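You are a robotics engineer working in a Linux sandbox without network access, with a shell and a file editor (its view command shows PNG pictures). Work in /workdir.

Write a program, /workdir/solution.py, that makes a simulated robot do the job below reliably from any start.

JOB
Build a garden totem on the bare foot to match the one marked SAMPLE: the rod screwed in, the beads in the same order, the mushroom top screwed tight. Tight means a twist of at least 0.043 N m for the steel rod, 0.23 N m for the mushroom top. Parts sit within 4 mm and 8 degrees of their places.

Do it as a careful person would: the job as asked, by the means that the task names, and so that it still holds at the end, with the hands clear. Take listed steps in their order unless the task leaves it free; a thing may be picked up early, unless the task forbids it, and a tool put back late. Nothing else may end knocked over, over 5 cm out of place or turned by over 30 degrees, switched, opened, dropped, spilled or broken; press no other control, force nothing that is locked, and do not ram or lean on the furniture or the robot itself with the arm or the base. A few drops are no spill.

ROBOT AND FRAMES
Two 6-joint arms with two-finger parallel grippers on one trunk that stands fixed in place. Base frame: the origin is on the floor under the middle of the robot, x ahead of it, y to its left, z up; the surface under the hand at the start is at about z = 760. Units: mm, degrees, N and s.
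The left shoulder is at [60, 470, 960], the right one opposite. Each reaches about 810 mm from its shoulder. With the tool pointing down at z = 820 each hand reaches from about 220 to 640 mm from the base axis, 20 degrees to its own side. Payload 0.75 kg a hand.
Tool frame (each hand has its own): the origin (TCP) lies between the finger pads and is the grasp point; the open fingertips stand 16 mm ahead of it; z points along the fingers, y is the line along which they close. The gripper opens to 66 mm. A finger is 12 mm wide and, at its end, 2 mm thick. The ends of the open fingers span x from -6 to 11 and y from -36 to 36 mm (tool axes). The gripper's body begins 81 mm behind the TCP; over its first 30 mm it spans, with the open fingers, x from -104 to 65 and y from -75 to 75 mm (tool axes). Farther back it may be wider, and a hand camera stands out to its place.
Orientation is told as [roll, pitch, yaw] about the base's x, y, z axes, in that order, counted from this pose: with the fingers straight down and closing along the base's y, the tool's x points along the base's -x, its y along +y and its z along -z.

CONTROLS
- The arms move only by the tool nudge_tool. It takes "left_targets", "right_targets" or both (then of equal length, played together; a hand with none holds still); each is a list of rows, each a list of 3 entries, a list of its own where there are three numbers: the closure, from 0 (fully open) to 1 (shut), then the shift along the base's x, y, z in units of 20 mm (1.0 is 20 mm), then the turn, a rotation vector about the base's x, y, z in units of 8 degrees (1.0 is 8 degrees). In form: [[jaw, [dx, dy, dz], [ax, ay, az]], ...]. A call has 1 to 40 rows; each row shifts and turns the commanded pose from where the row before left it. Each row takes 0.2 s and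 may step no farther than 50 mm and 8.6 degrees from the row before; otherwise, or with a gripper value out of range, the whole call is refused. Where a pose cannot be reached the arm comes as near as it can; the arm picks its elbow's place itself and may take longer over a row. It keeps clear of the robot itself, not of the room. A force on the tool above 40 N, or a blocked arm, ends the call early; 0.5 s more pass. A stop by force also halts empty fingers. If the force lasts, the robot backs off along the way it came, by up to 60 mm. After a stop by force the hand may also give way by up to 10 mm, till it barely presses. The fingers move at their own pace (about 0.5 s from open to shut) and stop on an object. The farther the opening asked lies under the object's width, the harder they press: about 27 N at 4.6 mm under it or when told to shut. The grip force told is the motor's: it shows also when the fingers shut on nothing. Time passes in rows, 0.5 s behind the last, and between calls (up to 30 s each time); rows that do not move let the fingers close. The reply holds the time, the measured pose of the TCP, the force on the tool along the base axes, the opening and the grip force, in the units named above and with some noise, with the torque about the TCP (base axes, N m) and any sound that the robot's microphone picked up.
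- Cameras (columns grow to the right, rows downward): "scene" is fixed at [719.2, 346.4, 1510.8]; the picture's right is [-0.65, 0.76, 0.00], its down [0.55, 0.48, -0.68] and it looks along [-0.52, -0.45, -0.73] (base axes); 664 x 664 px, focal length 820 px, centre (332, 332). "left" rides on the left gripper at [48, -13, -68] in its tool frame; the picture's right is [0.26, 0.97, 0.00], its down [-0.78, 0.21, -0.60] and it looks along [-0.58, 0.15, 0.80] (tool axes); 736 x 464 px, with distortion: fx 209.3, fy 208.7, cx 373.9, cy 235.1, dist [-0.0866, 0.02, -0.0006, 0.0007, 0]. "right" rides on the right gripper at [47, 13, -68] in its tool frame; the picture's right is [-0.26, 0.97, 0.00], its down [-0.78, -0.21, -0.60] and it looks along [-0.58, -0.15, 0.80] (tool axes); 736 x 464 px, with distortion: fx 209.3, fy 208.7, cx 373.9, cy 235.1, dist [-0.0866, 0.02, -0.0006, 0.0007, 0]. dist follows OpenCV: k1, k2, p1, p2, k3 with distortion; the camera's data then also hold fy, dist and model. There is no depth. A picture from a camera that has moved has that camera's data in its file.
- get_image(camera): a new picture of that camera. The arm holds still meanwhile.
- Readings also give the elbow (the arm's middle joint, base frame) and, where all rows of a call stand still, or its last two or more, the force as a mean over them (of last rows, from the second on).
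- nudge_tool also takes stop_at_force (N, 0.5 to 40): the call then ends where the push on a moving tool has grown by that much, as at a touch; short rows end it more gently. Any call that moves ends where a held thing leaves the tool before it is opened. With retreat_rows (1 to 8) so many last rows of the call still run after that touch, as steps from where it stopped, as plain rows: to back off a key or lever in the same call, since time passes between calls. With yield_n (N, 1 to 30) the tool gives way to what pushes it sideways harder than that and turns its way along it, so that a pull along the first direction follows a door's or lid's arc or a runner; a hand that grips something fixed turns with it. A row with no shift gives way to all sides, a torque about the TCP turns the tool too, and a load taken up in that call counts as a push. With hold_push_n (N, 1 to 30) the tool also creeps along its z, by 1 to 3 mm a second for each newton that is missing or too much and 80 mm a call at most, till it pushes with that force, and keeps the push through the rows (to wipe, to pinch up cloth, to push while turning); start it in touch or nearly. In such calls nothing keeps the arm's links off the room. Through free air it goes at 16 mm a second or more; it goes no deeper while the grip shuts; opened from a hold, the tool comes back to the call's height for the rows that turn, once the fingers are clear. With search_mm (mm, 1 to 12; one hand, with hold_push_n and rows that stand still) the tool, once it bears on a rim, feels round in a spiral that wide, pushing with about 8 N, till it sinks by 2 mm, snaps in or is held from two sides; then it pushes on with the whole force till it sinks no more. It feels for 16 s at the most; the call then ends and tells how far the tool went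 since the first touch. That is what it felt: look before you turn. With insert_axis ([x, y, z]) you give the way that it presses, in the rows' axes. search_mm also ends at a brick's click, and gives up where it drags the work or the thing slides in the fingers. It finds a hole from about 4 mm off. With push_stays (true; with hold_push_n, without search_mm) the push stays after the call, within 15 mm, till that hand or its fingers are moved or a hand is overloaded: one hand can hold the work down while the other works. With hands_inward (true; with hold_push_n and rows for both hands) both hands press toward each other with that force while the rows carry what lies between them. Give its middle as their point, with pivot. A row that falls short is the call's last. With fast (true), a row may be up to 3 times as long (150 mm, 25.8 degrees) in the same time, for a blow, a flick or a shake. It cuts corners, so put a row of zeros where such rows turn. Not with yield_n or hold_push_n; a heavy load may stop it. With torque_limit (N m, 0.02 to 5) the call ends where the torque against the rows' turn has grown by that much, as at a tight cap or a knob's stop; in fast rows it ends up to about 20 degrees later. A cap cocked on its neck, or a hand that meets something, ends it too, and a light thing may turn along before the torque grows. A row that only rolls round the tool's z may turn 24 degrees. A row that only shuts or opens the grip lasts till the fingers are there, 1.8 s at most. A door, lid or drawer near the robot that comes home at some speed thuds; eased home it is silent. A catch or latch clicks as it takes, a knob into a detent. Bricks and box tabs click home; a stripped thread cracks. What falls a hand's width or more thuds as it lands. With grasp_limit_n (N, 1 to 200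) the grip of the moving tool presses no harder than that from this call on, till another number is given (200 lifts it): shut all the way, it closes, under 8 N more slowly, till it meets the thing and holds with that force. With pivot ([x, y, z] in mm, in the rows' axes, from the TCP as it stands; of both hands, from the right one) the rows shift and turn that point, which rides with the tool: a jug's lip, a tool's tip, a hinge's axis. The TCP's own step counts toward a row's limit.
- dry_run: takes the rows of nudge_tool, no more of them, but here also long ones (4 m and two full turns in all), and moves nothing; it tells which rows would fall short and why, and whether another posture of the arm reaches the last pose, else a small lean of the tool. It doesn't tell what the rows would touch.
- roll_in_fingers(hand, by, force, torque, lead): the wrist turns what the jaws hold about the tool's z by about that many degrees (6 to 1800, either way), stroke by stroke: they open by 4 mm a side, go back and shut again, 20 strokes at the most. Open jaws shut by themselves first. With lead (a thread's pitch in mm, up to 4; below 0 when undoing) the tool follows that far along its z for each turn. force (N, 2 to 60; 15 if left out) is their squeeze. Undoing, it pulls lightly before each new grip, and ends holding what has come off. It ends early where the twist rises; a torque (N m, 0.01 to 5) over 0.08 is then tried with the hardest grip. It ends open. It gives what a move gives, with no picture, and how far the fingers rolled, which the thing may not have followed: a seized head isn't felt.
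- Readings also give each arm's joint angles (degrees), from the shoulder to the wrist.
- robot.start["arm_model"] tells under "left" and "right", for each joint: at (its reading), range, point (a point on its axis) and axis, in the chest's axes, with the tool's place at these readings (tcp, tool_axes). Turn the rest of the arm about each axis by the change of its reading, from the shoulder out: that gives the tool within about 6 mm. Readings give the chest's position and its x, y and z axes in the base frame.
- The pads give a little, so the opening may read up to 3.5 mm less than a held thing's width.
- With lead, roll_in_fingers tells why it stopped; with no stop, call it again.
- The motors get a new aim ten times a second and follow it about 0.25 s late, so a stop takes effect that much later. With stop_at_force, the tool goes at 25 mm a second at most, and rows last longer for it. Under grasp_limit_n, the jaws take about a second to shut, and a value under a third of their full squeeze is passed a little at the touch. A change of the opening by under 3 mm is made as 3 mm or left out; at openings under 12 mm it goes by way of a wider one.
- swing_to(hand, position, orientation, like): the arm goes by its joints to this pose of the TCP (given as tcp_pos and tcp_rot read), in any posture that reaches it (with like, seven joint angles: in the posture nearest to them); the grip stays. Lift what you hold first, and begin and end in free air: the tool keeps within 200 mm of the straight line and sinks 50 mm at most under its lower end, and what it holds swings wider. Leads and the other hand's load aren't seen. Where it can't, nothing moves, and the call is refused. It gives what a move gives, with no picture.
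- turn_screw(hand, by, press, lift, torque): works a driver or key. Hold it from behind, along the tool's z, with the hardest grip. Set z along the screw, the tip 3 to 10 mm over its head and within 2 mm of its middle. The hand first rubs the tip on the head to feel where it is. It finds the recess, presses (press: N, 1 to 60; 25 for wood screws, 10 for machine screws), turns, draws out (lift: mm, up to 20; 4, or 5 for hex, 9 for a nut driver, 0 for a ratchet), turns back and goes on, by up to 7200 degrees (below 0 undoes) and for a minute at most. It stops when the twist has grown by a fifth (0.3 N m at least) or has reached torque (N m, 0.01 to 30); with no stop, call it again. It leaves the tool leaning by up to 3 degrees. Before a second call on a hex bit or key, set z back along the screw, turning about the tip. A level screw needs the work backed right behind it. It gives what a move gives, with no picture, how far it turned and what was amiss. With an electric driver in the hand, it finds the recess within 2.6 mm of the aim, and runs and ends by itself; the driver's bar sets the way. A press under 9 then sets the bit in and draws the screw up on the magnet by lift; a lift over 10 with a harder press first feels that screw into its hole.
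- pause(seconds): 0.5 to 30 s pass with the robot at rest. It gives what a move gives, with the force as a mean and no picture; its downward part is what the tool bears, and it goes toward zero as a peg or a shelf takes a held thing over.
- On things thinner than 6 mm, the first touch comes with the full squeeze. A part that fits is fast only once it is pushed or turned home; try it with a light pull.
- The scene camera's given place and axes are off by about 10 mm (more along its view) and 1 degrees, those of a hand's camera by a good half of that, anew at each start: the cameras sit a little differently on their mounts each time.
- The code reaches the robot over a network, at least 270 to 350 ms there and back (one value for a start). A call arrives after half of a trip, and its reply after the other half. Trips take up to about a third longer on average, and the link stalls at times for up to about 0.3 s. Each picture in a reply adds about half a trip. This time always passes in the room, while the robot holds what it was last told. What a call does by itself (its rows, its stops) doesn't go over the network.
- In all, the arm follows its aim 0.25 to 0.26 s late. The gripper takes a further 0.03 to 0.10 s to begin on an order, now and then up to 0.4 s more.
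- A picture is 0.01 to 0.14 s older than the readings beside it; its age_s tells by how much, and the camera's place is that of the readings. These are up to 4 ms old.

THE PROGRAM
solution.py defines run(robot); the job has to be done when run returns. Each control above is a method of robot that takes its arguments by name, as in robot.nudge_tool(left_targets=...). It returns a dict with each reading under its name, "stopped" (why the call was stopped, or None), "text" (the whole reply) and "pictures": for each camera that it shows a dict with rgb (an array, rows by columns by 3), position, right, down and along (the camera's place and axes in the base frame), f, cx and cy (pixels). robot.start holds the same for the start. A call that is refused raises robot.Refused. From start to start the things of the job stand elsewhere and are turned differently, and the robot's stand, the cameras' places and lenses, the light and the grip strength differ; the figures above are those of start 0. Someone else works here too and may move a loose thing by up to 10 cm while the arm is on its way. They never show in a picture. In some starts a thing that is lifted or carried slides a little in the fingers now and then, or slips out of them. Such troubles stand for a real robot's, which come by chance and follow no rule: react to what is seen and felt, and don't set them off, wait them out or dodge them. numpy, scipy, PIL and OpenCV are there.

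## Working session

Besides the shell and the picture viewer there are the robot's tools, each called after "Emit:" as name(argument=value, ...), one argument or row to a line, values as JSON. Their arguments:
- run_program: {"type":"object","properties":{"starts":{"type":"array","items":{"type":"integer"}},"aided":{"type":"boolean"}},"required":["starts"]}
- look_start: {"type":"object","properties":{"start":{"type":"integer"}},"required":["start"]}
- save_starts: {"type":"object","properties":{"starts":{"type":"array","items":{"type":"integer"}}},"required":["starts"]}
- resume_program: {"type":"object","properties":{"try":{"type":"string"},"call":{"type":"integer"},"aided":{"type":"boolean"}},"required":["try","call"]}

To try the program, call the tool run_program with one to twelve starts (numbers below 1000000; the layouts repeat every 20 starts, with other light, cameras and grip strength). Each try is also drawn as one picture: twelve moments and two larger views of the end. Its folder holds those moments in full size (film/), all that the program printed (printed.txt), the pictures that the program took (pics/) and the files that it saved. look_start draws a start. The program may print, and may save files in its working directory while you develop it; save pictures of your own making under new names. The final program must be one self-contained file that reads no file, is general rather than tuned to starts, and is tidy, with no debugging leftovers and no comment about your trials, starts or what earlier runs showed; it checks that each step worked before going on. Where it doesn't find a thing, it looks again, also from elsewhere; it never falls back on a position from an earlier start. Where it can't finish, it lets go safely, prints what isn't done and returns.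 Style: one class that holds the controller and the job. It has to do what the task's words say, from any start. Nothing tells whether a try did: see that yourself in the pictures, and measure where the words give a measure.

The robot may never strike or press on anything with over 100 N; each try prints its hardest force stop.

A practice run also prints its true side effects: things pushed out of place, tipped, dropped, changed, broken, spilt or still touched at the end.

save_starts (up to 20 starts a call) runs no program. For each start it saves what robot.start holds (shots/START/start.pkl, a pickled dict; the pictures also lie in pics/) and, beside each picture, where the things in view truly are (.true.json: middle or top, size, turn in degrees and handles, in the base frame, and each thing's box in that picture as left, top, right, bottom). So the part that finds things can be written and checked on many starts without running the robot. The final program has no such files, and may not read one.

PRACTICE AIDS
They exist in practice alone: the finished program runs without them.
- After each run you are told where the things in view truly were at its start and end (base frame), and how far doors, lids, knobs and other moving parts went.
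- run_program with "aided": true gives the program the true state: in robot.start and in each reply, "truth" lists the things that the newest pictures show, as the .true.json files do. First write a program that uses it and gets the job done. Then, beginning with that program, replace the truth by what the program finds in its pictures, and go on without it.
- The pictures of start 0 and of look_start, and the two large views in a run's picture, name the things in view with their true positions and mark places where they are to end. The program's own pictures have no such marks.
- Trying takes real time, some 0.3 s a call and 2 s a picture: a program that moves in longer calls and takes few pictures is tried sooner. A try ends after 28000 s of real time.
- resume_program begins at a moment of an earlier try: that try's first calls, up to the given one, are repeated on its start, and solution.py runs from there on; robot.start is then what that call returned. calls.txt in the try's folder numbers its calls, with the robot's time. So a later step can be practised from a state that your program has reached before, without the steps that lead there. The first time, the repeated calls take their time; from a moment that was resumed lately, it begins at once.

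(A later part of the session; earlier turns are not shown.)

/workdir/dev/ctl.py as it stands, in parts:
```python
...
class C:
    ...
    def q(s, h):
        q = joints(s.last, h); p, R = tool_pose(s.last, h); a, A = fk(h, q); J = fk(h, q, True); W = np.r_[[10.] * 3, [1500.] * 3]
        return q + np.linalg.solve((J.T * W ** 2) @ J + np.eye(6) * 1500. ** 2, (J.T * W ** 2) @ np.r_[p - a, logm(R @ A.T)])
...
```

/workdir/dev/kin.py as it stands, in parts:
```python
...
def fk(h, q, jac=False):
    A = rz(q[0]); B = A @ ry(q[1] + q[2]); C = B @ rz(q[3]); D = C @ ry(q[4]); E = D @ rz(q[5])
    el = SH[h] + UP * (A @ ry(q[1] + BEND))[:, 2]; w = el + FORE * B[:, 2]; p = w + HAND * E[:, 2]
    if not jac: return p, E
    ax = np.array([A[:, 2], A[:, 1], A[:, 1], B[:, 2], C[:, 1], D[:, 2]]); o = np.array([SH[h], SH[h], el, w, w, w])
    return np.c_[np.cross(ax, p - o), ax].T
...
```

```bash
cd /workdir; ls; ls dev runs; wc -l dev/*.py; cat dev/base.py dev/kin.py
```

```text
dev
pics
runs
shots
solution.py
start0
dev:
base.py
ctl.py
kin.py
mk.py
p1.py
p2.py
p3.py
p4.py
p5.py
probe_lib.py
scene0.pkl
t1.py
t2.py
t3.py
t4.py
t5.py
t6.py
t7.py
v0.py
v1.py
views0.pkl
views1.pkl

runs:
002_start1
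003_start2
004_start2
005_start2
006_start2
007_start2
008_start2
   14 dev/base.py
  101 dev/ctl.py
   22 dev/kin.py
    8 dev/mk.py
   14 dev/p1.py
   11 dev/p2.py
    9 dev/p3.py
   10 dev/p4.py
   18 dev/p5.py
   48 dev/probe_lib.py
   18 dev/t1.py
   27 dev/t2.py
   20 dev/t3.py
   36 dev/t4.py
   23 dev/t5.py
   29 dev/t6.py
   13 dev/t7.py
  107 dev/v0.py
  104 dev/v1.py
  632 total
import numpy as np, pickle
from scipy.spatial.transform import Rotation as Rot
R0 = np.diag([-1.0, 1.0, -1.0])
def rv(v): return Rot.from_rotvec(v).as_matrix()
def logm(R): return Rot.from_matrix(R).as_rotvec()
def tool_pose(r, h):
    return np.array(r[h + '_tcp_pos'], float), Rot.from_euler('xyz', r[h + '_tcp_rot'], degrees=True).as_matrix() @ R0
def cam_pose(p):
    R = np.array([p['right'], p['down'], p['along']], float).T
    u, _, vt = np.linalg.svd(R)
    return np.array(p['position'], float), u @ vt
def orient(az, tilt, roll=0):
    """tool leaning by tilt toward azimuth az (deg); roll about tool z"""
    return rv([0, 0, np.radians(az)]) @ rv([0, -np.radians(tilt), 0]) @ R0 @ rv([0, 0, np.radians(roll)])
from base import *
UP, BEND, FORE, HAND = 305.9, np.radians(11.25), 300.0, 200.0
SH = {'left': np.array([60., 470, 960]), 'right': np.array([60., -470, 960])}
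SG = {'left': -1., 'right': 1.}
def rx(a): return np.array([[1, 0, 0], [0, np.cos(a), -np.sin(a)], [0, np.sin(a), np.cos(a)]])
def ry(a): return np.array([[np.cos(a), 0, np.sin(a)], [0, 1, 0], [-np.sin(a), 0, np.cos(a)]])
def rz(a): return np.array([[np.cos(a), -np.sin(a), 0], [np.sin(a), np.cos(a), 0], [0, 0, 1]])
def joints(r, h):
    q = np.radians(r[h + '_joint angles'])[[0, 1, 3, 4, 5, 6]]
    return q * [SG[h], 1, 1, SG[h], 1, SG[h]]
def fk(h, q, jac=False):
    A = rz(q[0]); B = A @ ry(q[1] + q[2]); C = B @ rz(q[3]); D = C @ ry(q[4]); E = D @ rz(q[5])
    el = SH[h] + UP * (A @ ry(q[1] + BEND))[:, 2]; w = el + FORE * B[:, 2]; p = w + HAND * E[:, 2]
    if not jac: return p, E
    ax = np.array([A[:, 2], A[:, 1], A[:, 1], B[:, 2], C[:, 1], D[:, 2]]); o = np.array([SH[h], SH[h], el, w, w, w])
    return np.c_[np.cross(ax, p - o), ax].T
def ik(h, p, R):
    w = p - HAND * R[:, 2] - SH[h]; r = np.hypot(w[0], w[1]); D = np.linalg.norm(w)
    up = np.arctan2(r, w[2]) - np.arccos(np.clip((UP ** 2 + D ** 2 - FORE ** 2) / (2 * UP * D), -1, 1))
    fo = np.arctan2(r - UP * np.sin(up), w[2] - UP * np.cos(up)); az = np.arctan2(w[1], w[0])
    M = (rz(az) @ ry(fo)).T @ R
    return np.array([az, up - BEND, fo - up + BEND, np.arctan2(M[1, 2], M[0, 2]), np.arccos(np.clip(M[2, 2], -1, 1)), np.arctan2(M[2, 1], -M[2, 0])])
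```

```bash
cd /workdir; cat dev/v0.py dev/v1.py
```

```text
import numpy as np, cv2, pickle, json
from types import SimpleNamespace as NS
from scipy.spatial import ConvexHull
from scipy.optimize import least_squares
from base import *
def camera(p):
    c, R = cam_pose(p)
    return NS(c=c, R=R, f=np.array([p['f'], p.get('fy', p['f'])]), mid=np.array([p['cx'], p['cy']]), dist=np.array(p.get('dist', [0] * 5), float), rgb=p['rgb'].astype(np.float32))
def lens(cam, Q):
    z = np.maximum(Q[..., 2], 1e-3)
    x, y = Q[..., 0] / z, Q[..., 1] / z
    k1, k2, p1, p2, k3 = cam.dist
    r = np.minimum(x * x + y * y, 25.0)
    g = 1 + r * (k1 + r * (k2 + r * k3))
    return np.stack([x * g + 2 * p1 * x * y + p2 * (r + 2 * x * x), y * g + p1 * (r + 2 * y * y) + 2 * p2 * x * y], -1) * cam.f + cam.mid + OFF
OFF = -0.5
def project(cam, P): return lens(cam, (P - cam.c) @ cam.R)
def rays(cam, px):
    t = (np.asarray(px, float) - cam.mid - OFF) / cam.f
    q = t.copy()
    k1, k2, p1, p2, k3 = cam.dist
    for _ in range(8 if k1 else 0):
        r = (q * q).sum(-1, keepdims=True)
        e = (lens(cam, np.concatenate([q, np.ones_like(r)], -1)) - cam.mid - OFF) / cam.f - t
        q = q - e / (1 + r * (3 * k1 + 5 * k2 * r))
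    d = np.concatenate([q, np.ones_like(q[..., :1])], -1) @ cam.R.T
    return d / np.linalg.norm(d, axis=-1, keepdims=True)
def moved(cam, x):
    n = NS(**vars(cam)); n.c = cam.c + x[:3]; n.R = rv(x[3:6]) @ cam.R
    return n
def solid(points, paint, bias=0.0, use=True):
    pts = np.asarray(points, float); h = ConvexHull(pts)
    i, k = np.nonzero(h.neighbors > np.arange(len(h.neighbors))[:, None])
    ends = np.stack([h.simplices[i, (k + 1) % 3], h.simplices[i, (k + 2) % 3]], 1)
    return NS(pts=pts, planes=h.equations, walls=np.unique(h.equations.round(5), axis=0), ends=ends, sides=np.stack([i, h.neighbors[i, k]], 1), paint=paint, bias=bias, use=use, mid=pts.mean(0), rad=np.linalg.norm(pts - pts.mean(0), axis=1).max())
def cast(solids, eye, d):
    best = np.full(len(d), np.inf); who = np.full(len(d), -1); nz = np.ones(len(d))
    for n, s in enumerate(solids):
        o = s.mid - eye
        k = np.nonzero(o @ o - np.maximum(d @ o, 0) ** 2 < s.rad ** 2)[0]
        if not len(k): continue
        den = d[k] @ s.walls[:, :3].T; num = -(s.walls[:, :3] @ eye + s.walls[:, 3])
        t = num / np.where(np.abs(den) < 1e-9, 1e-9, den)
        tin = np.where(den < 0, t, -np.inf); j = tin.argmax(1); a = tin.max(1); b = np.where(den >= 0, t, np.inf).min(1)
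        ok = (a < b) & (a > 0) & (a - s.bias < best[k])
        best[k[ok]] = a[ok] - s.bias; who[k[ok]] = n; nz[k[ok]] = s.walls[j[ok], 2]
    return who, best, nz
def outline(solids, cam, gap=3.0):
    out = []
    H, W = cam.rgb.shape[:2]
    for n, s in enumerate(solids):
        if not s.use: continue
        front = s.planes[:, :3] @ cam.c + s.planes[:, 3] > 0
        e = s.ends[front[s.sides[:, 0]] != front[s.sides[:, 1]]]
        if not len(e): continue
        a, b = s.pts[e[:, 0]], s.pts[e[:, 1]]
        near = np.maximum(np.linalg.norm((a + b) / 2 - cam.c, axis=1), 30)
        L = np.cumsum(np.r_[0, np.linalg.norm(np.cross(b - a, (a + b) / 2 - cam.c), axis=1) / near ** 2 * cam.f[0] / gap])
        u = np.arange(0.5, L[-1]); k = np.searchsorted(L, u) - 1; t = ((u - L[k]) / (L[k + 1] - L[k]))[:, None]
        P = a[k] + t * (b - a)[k]
        N = np.cross((b - a)[k], P - cam.c); N /= np.linalg.norm(N, axis=1, keepdims=True)
        N *= np.sign(((P - s.mid) * N).sum(1))[:, None]
        T = (b - a)[k]; T = T / np.linalg.norm(T, axis=1, keepdims=True)
        out.append(np.c_[P, N, T, np.full(len(P), n), e[k], t])
    A = np.concatenate(out)
    px = project(cam, A[:, :3])
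    ok = ((A[:, :3] - cam.c) @ cam.R[:, 2] > 10) & (px[:, 0] > 3) & (px[:, 0] < W - 4) & (px[:, 1] > 3) & (px[:, 1] < H - 4)
    A, px = A[ok], px[ok]
    t = project(cam, A[:, :3] + 0.05 * A[:, 6:9]) - px; t /= np.linalg.norm(t, axis=1, keepdims=True)
    n = np.c_[t[:, 1], -t[:, 0]]; n *= np.sign(((project(cam, A[:, :3] + 0.05 * A[:, 3:6]) - px) * n).sum(1))[:, None]
    wi, _, zi = cast(solids, cam.c, rays(cam, px - 0.8 * n)); wo, _, zo = cast(solids, cam.c, rays(cam, px + 0.8 * n)); wo2, _, _ = cast(solids, cam.c, rays(cam, px + 2.5 * n))
    ok = (wi == A[:, 9]) & (wo != wi) & (wo == wo2)
    return NS(P=A[ok, :3], px=px[ok], n=n[ok], wi=wi[ok], wo=wo[ok], zi=zi[ok], zo=zo[ok], e=A[ok, 10:12].astype(int), t=A[ok, 12])
def box(x0, x1, y0, y1, z0, z1): return np.array([[x, y, z] for x in (x0, x1) for y in (y0, y1) for z in (z0, z1)], float)
def lathe(prof, n=36, at=(0, 0, 0)):
    a = np.arange(n) * 2 * np.pi / n; k = 2 / (1 + np.cos(np.pi / n))
    return np.array([[r * k * np.cos(t), r * k * np.sin(t), z] for r, z in prof for t in a]) + at
def rbox(h, z1, r, at=(0, 0, 0)):
    return np.array([[sx * (h - r + r * np.cos(e) * np.cos(a)), sy * (h - r + r * np.cos(e) * np.sin(a)), z] for sx in (-1, 1) for sy in (-1, 1) for a in np.radians([0, 45, 90]) for e, z in [(0, 0), (0, z1 - r), (0.785, z1 - 0.293 * r), (1.3, z1)]]) + at
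def sample(img, px): 
    return cv2.remap(img, px[..., 0].astype(np.float32).reshape(len(px), -1), px[..., 1].astype(np.float32).reshape(len(px), -1), cv2.INTER_LINEAR, borderMode=cv2.BORDER_REPLICATE).reshape(px.shape[:-1] + (-1,))
def draw(cam, pts, box=None, k=3, col=(255, 0, 255), img=None):
    im = np.clip(cam.rgb, 0, 255).astype(np.uint8)
    x0, y0, x1, y1 = box or (0, 0, im.shape[1], im.shape[0])
    im = cv2.resize(im[y0:y1, x0:x1], None, fx=k, fy=k, interpolation=cv2.INTER_CUBIC) if img is None else img
    for p in pts: cv2.circle(im, (int(((p[0] - x0 + .5) * k - .5) * 16), int(((p[1] - y0 + .5) * k - .5) * 16)), 16, col, -1, cv2.LINE_AA, 4)
    return im
def save(name, im): cv2.imwrite('/workdir/pics/' + name + '.png', im[..., ::-1])
G = dict(bh=39.8, bz=18, br=2.4, dr=32, hr=4.35, hz=28.3, co=51, ci=41, cz=6.2, cx=13.1, cy=13.1, hh=12.6, hH=30, lx0=-40.2, lx1=-15.9, ly0=-228, ly1=-142.2, hx=-10, hy=-85, sx=32, sy=-185, x0=-140, x1=80, y0=-235, y1=235, dz=30)
def board_pts(g):
    g = NS(**g)
    o = [(box(-400, 500, -500, 500, -20, -10), 'paper', 0, False), (box(g.x0, g.x1, g.y0, g.y1, -10, 0), 'wood', 0, True), (box(g.lx0, g.lx1, g.ly0, g.ly1, 0, 0.3), 'white', 0, True),
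         (rbox(g.bh, g.bz, g.br), 'stone', 0, True), (lathe([(g.dr, g.bz), (g.dr, g.dz - .2)]), 'stone', 0, True), (lathe([(g.dr, g.dz - .2), (g.dr, g.dz)]), 'stone', 0.5, True), (lathe([(g.hr, g.hz - .1), (g.hr, g.hz)], 20), 'hole', 5, True),
         (rbox(g.bh, g.bz, g.br, (g.sx, g.sy, 0)), 'stone', 0, True), (lathe([(g.dr, g.bz), (g.dr, g.dz)], at=(g.sx, g.sy, 0)), 'stone', 0, True),
         (box(g.hx - g.hh, g.hx + g.hh, g.hy - g.hh, g.hy + g.hh, 0, g.hH), 'brown', 0, True),
         (lathe([(25, 30), (26, 65), (25, 180), (12, 192)], 16, at=(g.sx, g.sy, 0)), 'any', 0, False), (lathe([(5, 30), (5, 144)], 8, at=(g.hx, g.hy, 0)), 'any', 0, False)]
    for sx in (-1, 1):
        for sy in (-1, 1):
            o.append((box(g.cx, g.co, g.ci, g.co, 0, g.cz) * [sx, sy, 1], 'brown', 0, True))
            o.append((box(g.ci, g.co, g.cy, g.ci, 0, g.cz) * [sx, sy, 1], 'brown', 0, True))
    return o
def to_board(cam, truth):
    f = [t for t in truth if 'foot' in t['name']][0]
    B = rv([0, 0, np.radians(f['yaw'] + 90)]); o = np.array(f['centre']) - [0, 0, 15]
    n = NS(**vars(cam)); n.c = B.T @ (cam.c - o); n.R = B.T @ cam.R
    things = [NS(name=t['name'], p=B.T @ (np.array(t['centre']) - o), box=t.get('box'), size=t['size'], tilt=t['tilt']) for t in truth]
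    return n, things, o, B
from v0 import *
PAINT = {'paper': (1.13, .99, .79), 'wood': (1.13, .91, .65), 'white': (1.3, 1.32, 1.35), 'stone': (1, 1, 1), 'brown': (.85, .66, .54), 'hole': (.35, .35, .35), 'any': (1, 1, 1), 'finger': (.2, .2, .2)}
SIDE = np.array([.58, .54, .46])
def tone(c):
    l = np.log(np.maximum(c, 0) + 0.08)
    return np.stack([l.mean(-1), l[..., 0] - l[..., 2], l[..., 1] - (l[..., 0] + l[..., 2]) / 2], -1)
def colours(S, who, nz):
    base = np.array([PAINT[s.paint] for s in S] + [(1, 1, 1)], float)[who]
    k = np.clip(nz, 0, 1)[:, None]
    return base * (k + (1 - k) * SIDE)
def like(c, a):
    return np.exp(-0.5 * (((tone(c) - tone(a)) / [0.35, 0.2, 0.08]) ** 2).sum(-1))
def white(cam, S):
    H, W = cam.rgb.shape[:2]
    px = np.stack(np.meshgrid(np.arange(4, W, 8), np.arange(4, H, 8)), -1).reshape(-1, 2)
    w, t, nz = cast(S, cam.c, rays(cam, px)); c = cam.rgb[px[:, 1], px[:, 0]]
    k = (w == 1) & (c[:, 0] > 90) & (c[:, 0] > 1.3 * c[:, 2]) & (c[:, 0] < 1.6 * c[:, 1])
    return np.median(c[k], 0) / PAINT['wood']
def scan(cam, S, e, reach):
    known = np.array([s.paint != 'any' for s in S] + [False])
    a, b = colours(S, e.wi, e.zi), colours(S, e.wo, e.zo)
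    s = np.arange(-reach - 2, reach + 2.01, 0.5); t = e.n[:, ::-1] * [1, -1]
    prof = sum(sample(cam.rgb, e.px[:, None] + s[None, :, None] * e.n[:, None] + k * t[:, None]) for k in (-1, 0, 1)) / 3 / cam.white
    d = b - a; d = d - 0.7 * d.mean(1, keepdims=True); d /= np.linalg.norm(d, axis=1, keepdims=True) + 1e-6
    d = d - 0.5 * d.mean(1, keepdims=True)
    v = (prof * d[:, None]).sum(-1); g = (v[:, 2:] - v[:, :-2])
    g = (g[:, :-2] + 2 * g[:, 1:-1] + g[:, 2:]) / 4
    lo, mid, hi = g[:, 1:-3], g[:, 2:-2], g[:, 3:-1]
    off = s[4:-4] + 0.25 * np.clip((lo - hi) / np.minimum(lo + hi - 2 * mid, -1e-9), -1, 1)
    m = np.sqrt(like(prof[:, :-8], a[:, None]) * like(prof[:, 8:], b[:, None]))
    sc = np.where((mid >= lo) & (mid > hi), np.clip(mid / 0.03, 0, 1) * m, 0) * (known[e.wo] * (np.abs(a - b).max(1) > 0.08))[:, None]
    k = np.argsort(-sc, 1)[:, :4]
    return np.take_along_axis(off, k, 1), np.take_along_axis(sc, k, 1)
def choose(off, sc, pred, sig):
    r = off - pred[:, None]; w = sc / (1 + (r / sig) ** 2) ** 2
    k = w.argmax(1)[:, None]
    return np.take_along_axis(r, k, 1)[:, 0], np.take_along_axis(w, k, 1)[:, 0]
def solve(fun, off, sc, x, x0, sd, sigs):
    for sig in sigs:
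        p = fun(x); J = np.stack([(fun(x + h) - p) for h in np.diag(sd * 1e-3)], 1) * 1e3
        r, w = choose(off, sc, p, sig); w = w / max(sig, 1.0) ** 2
        A = J.T @ (J * w[:, None]) + np.eye(len(x))
        x = x + sd * np.linalg.solve(A, J.T @ (w * r) - (x - x0) / sd)
    r, w = choose(off, sc, fun(x), 1.0)
    return x, r, w, sd[:, None] * np.linalg.inv(A) * sd
def coarse(cam, S, reach=30):
    e = outline(S, cam, 4); best = (-1,)
    known = np.array([s.paint != 'any' for s in S] + [False])[e.wo]
    a, b = colours(S, e.wi, e.zi), colours(S, e.wo, e.zo)
    k = known & (np.abs(a - b).max(1) > 0.2)
    P, n, a, b = e.P[k], e.n[k], tone(a[k]), tone(b[k])
    T = tone(cv2.GaussianBlur(cam.rgb, (0, 0), 1.5) / cam.white).astype(np.float32)
    rng = np.random.default_rng(0); sd = np.r_[[8] * 3, [0.06] * 3]; X = rng.normal(size=(1500, 6)) * sd
    for it in range(6):
        Q = np.einsum('nki,nij->nkj', P[None] - cam.c - X[:, None, :3], rv(X[:, 3:]) @ cam.R)
        px = lens(cam, Q); ci, co = sample(T, px - 3 * n), sample(T, px + 3 * n)
        f = lambda c, a: np.exp(-0.25 * (((c - a) / [0.35, 0.2, 0.08]) ** 2).sum(-1))
        sc = (f(ci, a) * f(co, b) - f(ci, b) * f(co, a)).mean(1) - 0.002 * ((X / sd) ** 2).sum(1)
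        E = X[np.argsort(-sc)[:25]]
        X = np.r_[E, E[rng.integers(0, 12, 400)] + rng.multivariate_normal(np.zeros(6), np.cov(E.T) * 0.4 + np.diag((sd * 0.05) ** 2), 400)]
    return E[0]
def fit_cam(cam, S, x=None, sd=np.r_[[12] * 3, [0.05] * 3]):
    x = np.zeros(6) if x is None else x
    for reach, sigs in ((8, (4, 3, 2, 1.5)), (3, (1.2, 0.8, 0.6, 0.6))):
        c = moved(cam, x); e = outline(S, c); off, sc = scan(c, S, e, reach)
        x, r, w, C = solve(lambda x: ((project(moved(cam, x), e.P) - e.px) * e.n).sum(1), off, sc, x, np.zeros(6), sd, sigs)
    return x, e, r, w, C
F = {'xa0': -1.03, 'xb0': 8.84, 'xa1': -14.43, 'xb1': 16.56, 't0': 1.89, 't1': 14.67, 'y0': 0.05, 'y1': 3.71}
def finger_pts(g, w):
    g = NS(**g); o = []
    for s in (-1, 1):
        o.append(np.array([[x, s * (w / 2 + y + t), z] for z, xs, T, y in ((16, (g.xa0, g.xb0), g.t0, g.y0), (-22, (g.xa1, g.xb1), g.t1, g.y1)) for x in xs for t in (0, T)]))
    return o
def scan_dark(cam, e, reach):
    s = np.arange(-reach - 2, reach + 2.01, 0.5); t = e.n[:, ::-1] * [1, -1]
    v = (sum(sample(cam.rgb, e.px[:, None] + s[None, :, None] * e.n[:, None] + k * t[:, None]) for k in (-1, 0, 1)) / 3).max(-1)
    g = v[:, 2:] - v[:, :-2]; g = (g[:, :-2] + 2 * g[:, 1:-1] + g[:, 2:]) / 4
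    lo, mid, hi = g[:, 1:-3], g[:, 2:-2], g[:, 3:-1]
    off = s[4:-4] + 0.25 * np.clip((lo - hi) / np.minimum(lo + hi - 2 * mid, -1e-9), -1, 1)
    sc = np.where((mid >= lo) & (mid > hi), np.clip(mid / 20, 0, 1) * np.clip((100 - v[:, :-8]) / 40, 0, 1), 0)
    k = np.argsort(-sc, 1)[:, :4]
    return np.take_along_axis(off, k, 1), np.take_along_axis(sc, k, 1)
def finger_edges(cam, g, w):
    S = [solid(p, 'finger') for p in finger_pts(g, w)]
    e = outline(S, cam); k = (e.P[:, 2] > -20) & (e.wo < 0)
    return NS(**{a: b[k] for a, b in vars(e).items()})
def fit_fingers(views, g, sd=np.r_[[6] * 3, [0.006] * 3], x=None):
    if x is None:
        X = np.stack(np.meshgrid(*[np.arange(-15, 15.1, 1.5)] * 3), -1).reshape(-1, 3); sc = 0
        for cam, w in views:
            e = finger_edges(cam, g, w); P, n = e.P[::4], e.n[::4]
            v = np.clip(cv2.GaussianBlur(cam.rgb.max(-1), (0, 0), 1.5), 50, 110)
            px = lens(cam, (P[None] - cam.c - X[:, None]) @ cam.R)
            sc = sc + (sample(v, px + 3 * n) - sample(v, px - 3 * n)).mean((1, 2))
        x = np.r_[X[sc.argmax()], 0, 0, 0]
    for reach, sigs in ((6, (3, 2, 1.5)), (3, (1.2, 0.8, 0.6))):
        E = [finger_edges(moved(c, x), g, w) for c, w in views]
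        o = [scan_dark(c, e, reach) for (c, w), e in zip(views, E)]
        x, r, wt, C = solve(lambda x: np.concatenate([((project(moved(c, x), e.P) - e.px) * e.n).sum(1) for (c, w), e in zip(views, E)]), np.concatenate([a for a, b in o]), np.concatenate([b for a, b in o]), x, np.zeros(6), sd, sigs)
    return x, E, r, wt, C
def in_tool(pic, r, h):
    cam = camera(pic); p, R = tool_pose(r, h)
    cam.c = R.T @ (cam.c - p); cam.R = R.T @ cam.R
    return cam, r[h + '_grip_width']
```

```bash
cd /workdir; cat dev/ctl.py dev/mk.py dev/p5.py
```

```text
from v1 import *
from kin import *
BAND = np.radians([0.2, 0.7, 0.45, 0.1, 0.3, 0.2])
PRIOR = np.r_[np.radians([1, .7, .7, 2, 1.5, 3.5]), 1, 1, 1, np.radians(.1)]
DRIFT = np.radians([.15, .15, .2, .6, .4, .6])
def solve2(fun, off, sc, x, S0, sigs):
    W = np.linalg.inv(S0); sd = np.sqrt(np.diag(S0))
    for sig in sigs:
        p = fun(x); J = np.stack([(fun(x + h) - p) for h in np.diag(sd * 1e-3)], 1) * 1e3 / sd
        r, w = choose(off, sc, p, sig); w = w / max(sig, 1.0) ** 2
        A = J.T @ (J * w[:, None]) + W
        x = x + np.linalg.solve(A, J.T @ (w * r) - W @ x)
    return x, choose(off, sc, fun(x), 1.0)[1], np.linalg.inv(A)
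class C:
    def __init__(s, robot, state=None):
        s.r = robot; s.log = [('start', {}, robot.start)]; s.last = robot.start
        s.arm = {h: NS(x=np.zeros(10), P=np.diag(PRIOR ** 2), seen=joints(s.last, h), slack=np.zeros(6), jaw=0.0, mount=None) for h in SH}
        if state: s.arm, s.o, s.B = state
        else:
            f = [t for t in s.last['truth'] if 'foot' in t['name']][0]
            s.B = rz(np.radians(f['yaw'] + 90)); s.o = np.array(f['centre']) - [0, 0, 15]
            for h in SH:
                cam, w = in_tool(s.last['pictures'][h], s.last, h)
                x = fit_fingers([(cam, w)], F)[0]; c = moved(cam, x); s.arm[h].mount = (c.c, c.R)
        s.S = [solid(a[0] @ s.B.T + s.o, *a[1:]) for a in board_pts(G)]
        s.states = {}
    def call(s, name, **kw):
        import copy
        s.states[len(s.log) - 1] = copy.deepcopy((s.arm, s.o, s.B))
        r = getattr(s.r, name)(**kw); s.log.append((name, kw, r))
        if 'left_tcp_pos' in r: s.last = r
        ex = [l for l in r['text'].split('\n') if not l.startswith(('left_', 'right_', 'chest', 't:', 'taken', 'left joints', 'right joints'))]
        if ex: print('   #', len(s.log) - 1, ex)
        return r
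    def q(s, h):
        q = joints(s.last, h); p, R = tool_pose(s.last, h); a, A = fk(h, q); J = fk(h, q, True); W = np.r_[[10.] * 3, [1500.] * 3]
        return q + np.linalg.solve((J.T * W ** 2) @ J + np.eye(6) * 1500. ** 2, (J.T * W ** 2) @ np.r_[p - a, logm(R @ A.T)])
    def actual(s, h, q, x):
        p, R = fk(h, q + x[:6]); Z = rz(x[9])
        return s.o + Z @ (p - s.o) + x[6:9], Z @ R
    def pose(s, h): return s.actual(h, s.q(h), s.arm[h].x)
    def aim(s, h, p, R):
        x = s.arm[h].x; Z = rz(-x[9])
        return ik(h, s.o + Z @ (p - x[6:9] - s.o), Z @ R) - x[:6]
    def look(s, h, show=True):
        a = s.arm[h]; cam = camera(s.call('get_image', camera=h)['pictures'][h]); q = s.q(h)
        a.P[:6, :6] += np.diag((DRIFT * min(1, 0.15 + np.abs(q - a.seen).max() / 0.5)) ** 2); a.seen = q
        def eye(x):
            p, R = s.actual(h, q, x); return p + R @ a.mount[0], R @ a.mount[1]
        cam.c, cam.R = eye(a.x)
        H = np.stack([np.r_[c - cam.c, logm(R @ cam.R.T)] / 1e-5 for c, R in (eye(a.x + d) for d in np.eye(10) * 1e-5)], 1)
        S0 = H @ a.P @ H.T + np.diag(np.r_[[.3] * 3, [.002] * 3] ** 2)
        cam.white = white(cam, s.S); x = coarse(cam, s.S) if np.trace(S0[3:, 3:]) > 0.03 ** 2 else np.zeros(6)
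        for reach, sigs in ((8, (4, 3, 2, 1.5)), (3, (1.2, 0.8, 0.6, 0.6))):
            c = moved(cam, x); e = outline(s.S, c); off, sc = scan(c, s.S, e, reach)
            x, w, Cv = solve2(lambda x: ((project(moved(cam, x), e.P) - e.px) * e.n).sum(1), off, sc, x, S0, sigs)
        K = a.P @ H.T @ np.linalg.inv(S0); a.x = a.x + K @ x; a.P = a.P - K @ (S0 - Cv) @ K.T
        if show: print(len(s.log) - 1, 'look', h, 'corr', x[:3].round(1), np.degrees(x[3:]).round(1), 'w', w.mean().round(2), 'dq', np.degrees(a.x[:6]).round(2), 'q', np.degrees(q).round(0))
        return moved(cam, x)
    def rows(s, h, poses, step, astep):
        out = []
        for (a, A), (b, B) in zip(poses, poses[1:]):
            d = b - a; w = np.degrees(logm(B @ A.T)); n = int(max(1, np.ceil(np.linalg.norm(d) / step), np.ceil(np.linalg.norm(w) / astep)))
            out += [[s.arm[h].jaw, list(d / n / 20), list(w / n / 8)]] * n
        return out
    def follow(s, h, path, step=25, astep=7, hold=1, **kw):
        a = s.arm[h]; q = q0 = s.q(h); poses = [fk(h, q + a.slack)]
        for p, R in path:
            g = s.aim(h, np.array(p, float), R); d = g - q; q = g
            k = np.clip(np.abs(d) / np.radians([.05, .1, .12, .2, .2, .3]), 0, 1) ** 2
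            a.slack = a.slack + k * (BAND * np.sign(d) - a.slack)
            poses.append(fk(h, q + a.slack))
        rows = s.rows(h, poses, step, astep) + [[a.jaw, [0, 0, 0], [0, 0, 0]]] * hold
        for i in range(0, len(rows), 40):
            r = s.call('nudge_tool', **{h + '_targets': rows[i:i + 40]}, **kw)
            if r['stopped']: break
        return r
    def miss(s, h, p, R):
        a, A = s.pose(h); return a - p, np.degrees(logm(A @ R.T))
    def go(s, h, p, R, tol=3, n=5, **kw):
        p = np.array(p, float); es = []
        for i in range(n):
            r = s.follow(h, [(p, R)], **kw); e, w = s.miss(h, p, R); es.append(np.linalg.norm(e).round(1))
            if r['stopped'] or (np.linalg.norm(e) < tol and np.linalg.norm(w) < max(tol, 0.6)): break
        s.show(h, 'go %s' % [float(e) for e in es])
        return r
    def grip(s, h, w, **kw):
        s.arm[h].jaw = float(np.clip(1 - w / 66, 0, 1))
        r = s.call('nudge_tool', **{h + '_targets': [[s.arm[h].jaw, [0, 0, 0], [0, 0, 0]]] * 3}, **kw); s.show(h, 'grip'); return r
    def show(s, h, tag=''):
        p, R = s.pose(h); r = s.last
        print(len(s.log) - 1, tag, 'p', p.round(1), 'z', R[:, 2].round(3), 'F', r[h + '_wrist_force'], 'T', r[h + '_wrist_torque'], 'w', r[h + '_grip_width'], r[h + '_grasp_force'], r['stopped'] or '')
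    def truth(s, *names, cam='scene'):
        r = s.call('get_image', camera=cam) if cam else s.log[-1][2]
        for t in r['truth']:
            if any(n in t['name'] for n in names): print('    ', len(s.log) - 1, t['name'], t['centre'], 'yaw', t['yaw'], 'tilt', t['tilt'], t['foot_top_z'])
def run(robot):
    np.set_printoptions(suppress=True, linewidth=200)
    s = C(robot, STATE)
    try: main(s)
    finally: pickle.dump((s.log, s.states), open('log.pkl', 'wb'))
import sys, re, pickle, base64
src=''
for f in ['base.py','v0.py','v1.py','kin.py','ctl.py',sys.argv[1]]:
    src+=re.sub(r'^from (base|v0|v1|kin|ctl) import \*\n','',open('/workdir/dev/'+f).read(),flags=re.M)
st='None'
if len(sys.argv)>2:
    st="pickle.loads(__import__('base64').b64decode(%r))"%base64.b64encode(pickle.dumps(pickle.load(open('/workdir/runs/'+sys.argv[2]+'/log.pkl','rb'))[1][int(sys.argv[3])]))
open('/workdir/solution.py','w').write(src+'\nSTATE = '+st+'\n')
def main(s):
    h = 'left'; rng = np.random.default_rng(1); rec = []
    s.go('right', (300, -480, 1100), orient(0, 0), 30, step=40)
    def send(q0, q1, hold=1):
        r = s.call('nudge_tool', left_targets=s.rows(h, [fk(h, q0), fk(h, q1)], 25, 7) + [[0, [0, 0, 0], [0, 0, 0]]] * hold)
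        rec.append((q1.copy(), s.q(h), r['t'], np.r_[r['left_wrist_force'], r['left_wrist_torque']]))
    for p, az, tilt in [((520, 60, 980), -40, 30), ((420, 200, 880), -30, 15), ((500, 100, 960), -10, 40)]:
        R = orient(az, tilt); q = ik(h, np.array(p, float), R)
        s.call('swing_to', hand=h, position=list(p), orientation=list(Rot.from_matrix(R @ R0).as_euler('xyz', degrees=True)))
        rec.append((q.copy(), s.q(h), s.last['t'], np.zeros(6)))
        for i in range(2): send(q, q, 4)
        for sg in (1, -1, 1):
            for i in range(9):
                n = q + sg * np.radians([.15, .3, -.3, .15, .15, .15]); send(q, n); q = n
        for i in range(24):
            n = q + np.radians(rng.normal(size=6) * [.6, 1.2, 1.2, .8, .8, .8]) + 0.2 * (ik(h, np.array(p, float), R) - q); send(q, n); q = n
            if i % 4 == 0: send(q, q, 0)
    pickle.dump(rec, open('rec.pkl', 'wb'))
```

View /workdir/start0/pics/000_scene.png

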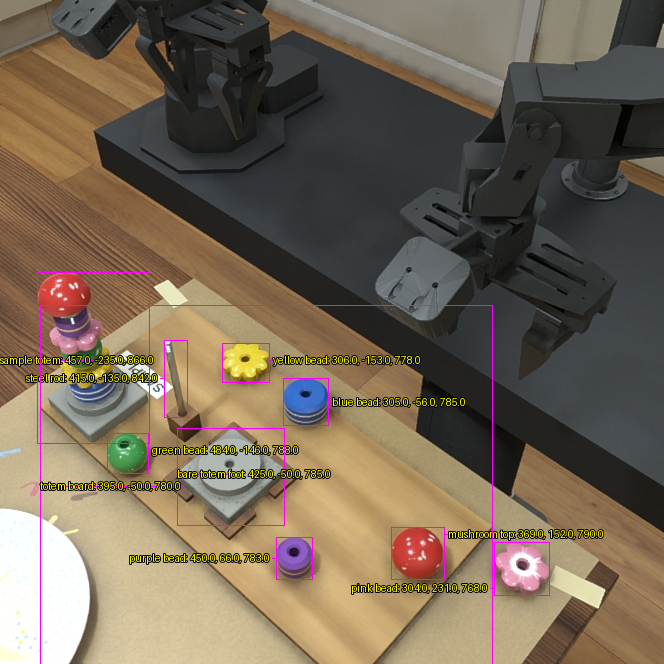

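View /workdir/start0/pics/000_right.png

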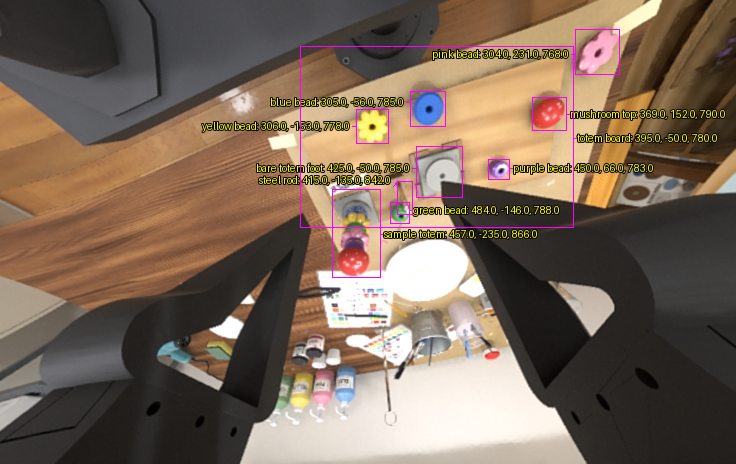

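```bash
cd /workdir; ls runs/008_start2 runs/008_start2/* | head -40; ls shots/0 shots/0/pics; python3 -c "
import json
for t in json.load(open('shots/0/pics/'+[f for f in __import__('os').listdir('shots/0/pics') if 'scene' in f and 'true' in f][0])) if True else []: print(t)
" | cut -c1-400 | head -40
```

```text
runs/008_start2/calls.txt
runs/008_start2/film.png
runs/008_start2/log.pkl
runs/008_start2/printed.txt
runs/008_start2/rec.pkl
runs/008_start2/solution.py

runs/008_start2:
calls.txt
film
film.png
log.pkl
pics
printed.txt
rec.pkl
solution.py

runs/008_start2/film:
00_0s.png
01_16s.png
02_32s.png
03_48s.png
04_63s.png
05_83s.png
06_105s.png
07_124s.png
08_147s.png
09_173s.png
10_205s.png
11_235s.png

runs/008_start2/pics:
000_left.json
000_left.png
000_right.json
000_right.png
000_scene.json
000_scene.png
shots/0:
pics
start.pkl

shots/0/pics:
000_left.json
000_left.png
000_left.true.json
000_right.json
000_right.png
000_right.true.json
000_scene.json
000_scene.png
000_scene.true.json
time_s
things
```

```bash
cd /workdir/dev; cat > t8.py <<'E'
from kin import *
np.set_printoptions(suppress=True, linewidth=200, precision=3)
rec=pickle.load(open('../runs/008_start2/rec.pkl','rb'))
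for k in range(3):
    R=rec[60*k+1:60*k+60]
    qc=np.array([r[0] for r in R]); q=np.array([r[1] for r in R]); w=np.array([r[3] for r in R])
    lag=np.degrees(qc-q); tau=np.array([fk('left',a,True).T@np.r_[b[:3]/1000,b[3:]] for a,b in zip(q,w)])
    print('posture',np.degrees(q.mean(0)).round(0))
    for j in range(6):
        A=np.c_[tau[:,j],np.ones(len(q))]; c=np.linalg.lstsq(A,lag[:,j],rcond=None)[0]
        d=np.degrees(np.diff(q[:,j])); up=d>0.08; dn=d<-0.08
        print(j,'deg/Nm %.3f off %.3f res %.3f'%(c[0],c[1],(lag[:,j]-A@c).std()),' lag+ %.2f±%.2f lag- %.2f±%.2f'%(lag[1:,j][up].mean(),lag[1:,j][up].std(),lag[1:,j][dn].mean(),lag[1:,j][dn].std()),' tau+ %.2f±%.2f tau- %.2f±%.2f'%(tau[1:,j][up].mean(),tau[1:,j][up].std(),tau[1:,j][dn].mean(),tau[1:,j][dn].std()))
E
python3 t8.py
```

```text
posture [-42.  36.  59.   2.  57.  -2.]
0 deg/Nm -0.019 off -0.024 res 0.165  lag+ 0.11±0.07 lag- -0.19±0.09  tau+ 0.01±0.29 tau- -0.01±0.41
1 deg/Nm -0.035 off -1.049 res 0.736  lag+ -0.42±0.11 lag- -2.25±0.12  tau+ 0.92±1.22 tau- 1.27±1.18
2 deg/Nm -0.137 off -0.350 res 0.282  lag+ 0.02±0.37 lag- -0.71±0.30  tau+ -1.62±1.76 tau- 2.86±1.54
3 deg/Nm -0.324 off 0.107 res 0.148  lag+ 0.09±0.09 lag- 0.08±0.15  tau+ -0.05±0.10 tau- 0.07±0.10
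4 deg/Nm 0.058 off -0.267 res 0.247  lag+ -0.14±0.21 lag- -0.33±0.27  tau+ 1.43±1.40 tau- -0.37±1.68
5 deg/Nm -1.882 off -0.115 res 0.176  lag+ -0.04±0.16 lag- -0.24±0.18  tau+ -0.02±0.04 tau- 0.02±0.05
posture [-38.  18. 103.   4.  44.  -9.]
0 deg/Nm -0.171 off 0.046 res 0.137  lag+ 0.12±0.06 lag- -0.10±0.07  tau+ -0.07±0.22 tau- 0.11±0.32
1 deg/Nm -0.141 off -0.953 res 0.570  lag+ -0.33±0.11 lag- -1.80±0.09  tau+ 0.39±0.51 tau- 0.85±0.80
2 deg/Nm -0.179 off -0.415 res 0.184  lag+ -0.01±0.19 lag- -0.85±0.16  tau+ -2.39±0.90 tau- 2.34±0.66
3 deg/Nm -0.853 off 0.039 res 0.183  lag+ 0.10±0.20 lag- -0.01±0.13  tau+ -0.08±0.07 tau- 0.02±0.08
4 deg/Nm 0.064 off -0.062 res 0.196  lag+ 0.04±0.14 lag- -0.21±0.19  tau+ 0.47±1.11 tau- -0.28±1.26
5 deg/Nm -1.216 off -0.066 res 0.240  lag+ -0.03±0.20 lag- -0.07±0.26  tau+ -0.02±0.05 tau- 0.01±0.06
posture [-48.  28.  81.  35.  45. -57.]
0 deg/Nm 0.061 off 0.036 res 0.148  lag+ 0.15±0.08 lag- -0.12±0.08  tau+ 0.22±0.86 tau- -0.26±0.63
1 deg/Nm -0.387 off -0.877 res 0.604  lag+ -0.34±0.11 lag- -2.08±0.08  tau+ 0.14±0.37 tau- 1.12±0.75
2 deg/Nm -0.188 off -0.447 res 0.197  lag+ -0.04±0.15 lag- -0.90±0.15  tau+ -2.26±0.41 tau- 2.32±0.66
3 deg/Nm -0.471 off 0.226 res 0.220  lag+ 0.33±0.24 lag- 0.10±0.14  tau+ -0.18±0.23 tau- 0.13±0.24
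4 deg/Nm 0.038 off -0.119 res 0.280  lag+ 0.02±0.19 lag- -0.29±0.27  tau+ 0.35±1.64 tau- -0.66±1.14
5 deg/Nm -0.071 off -0.051 res 0.230  lag+ -0.05±0.22 lag- -0.07±0.28  tau+ -0.03±0.05 tau- -0.01±0.05
```

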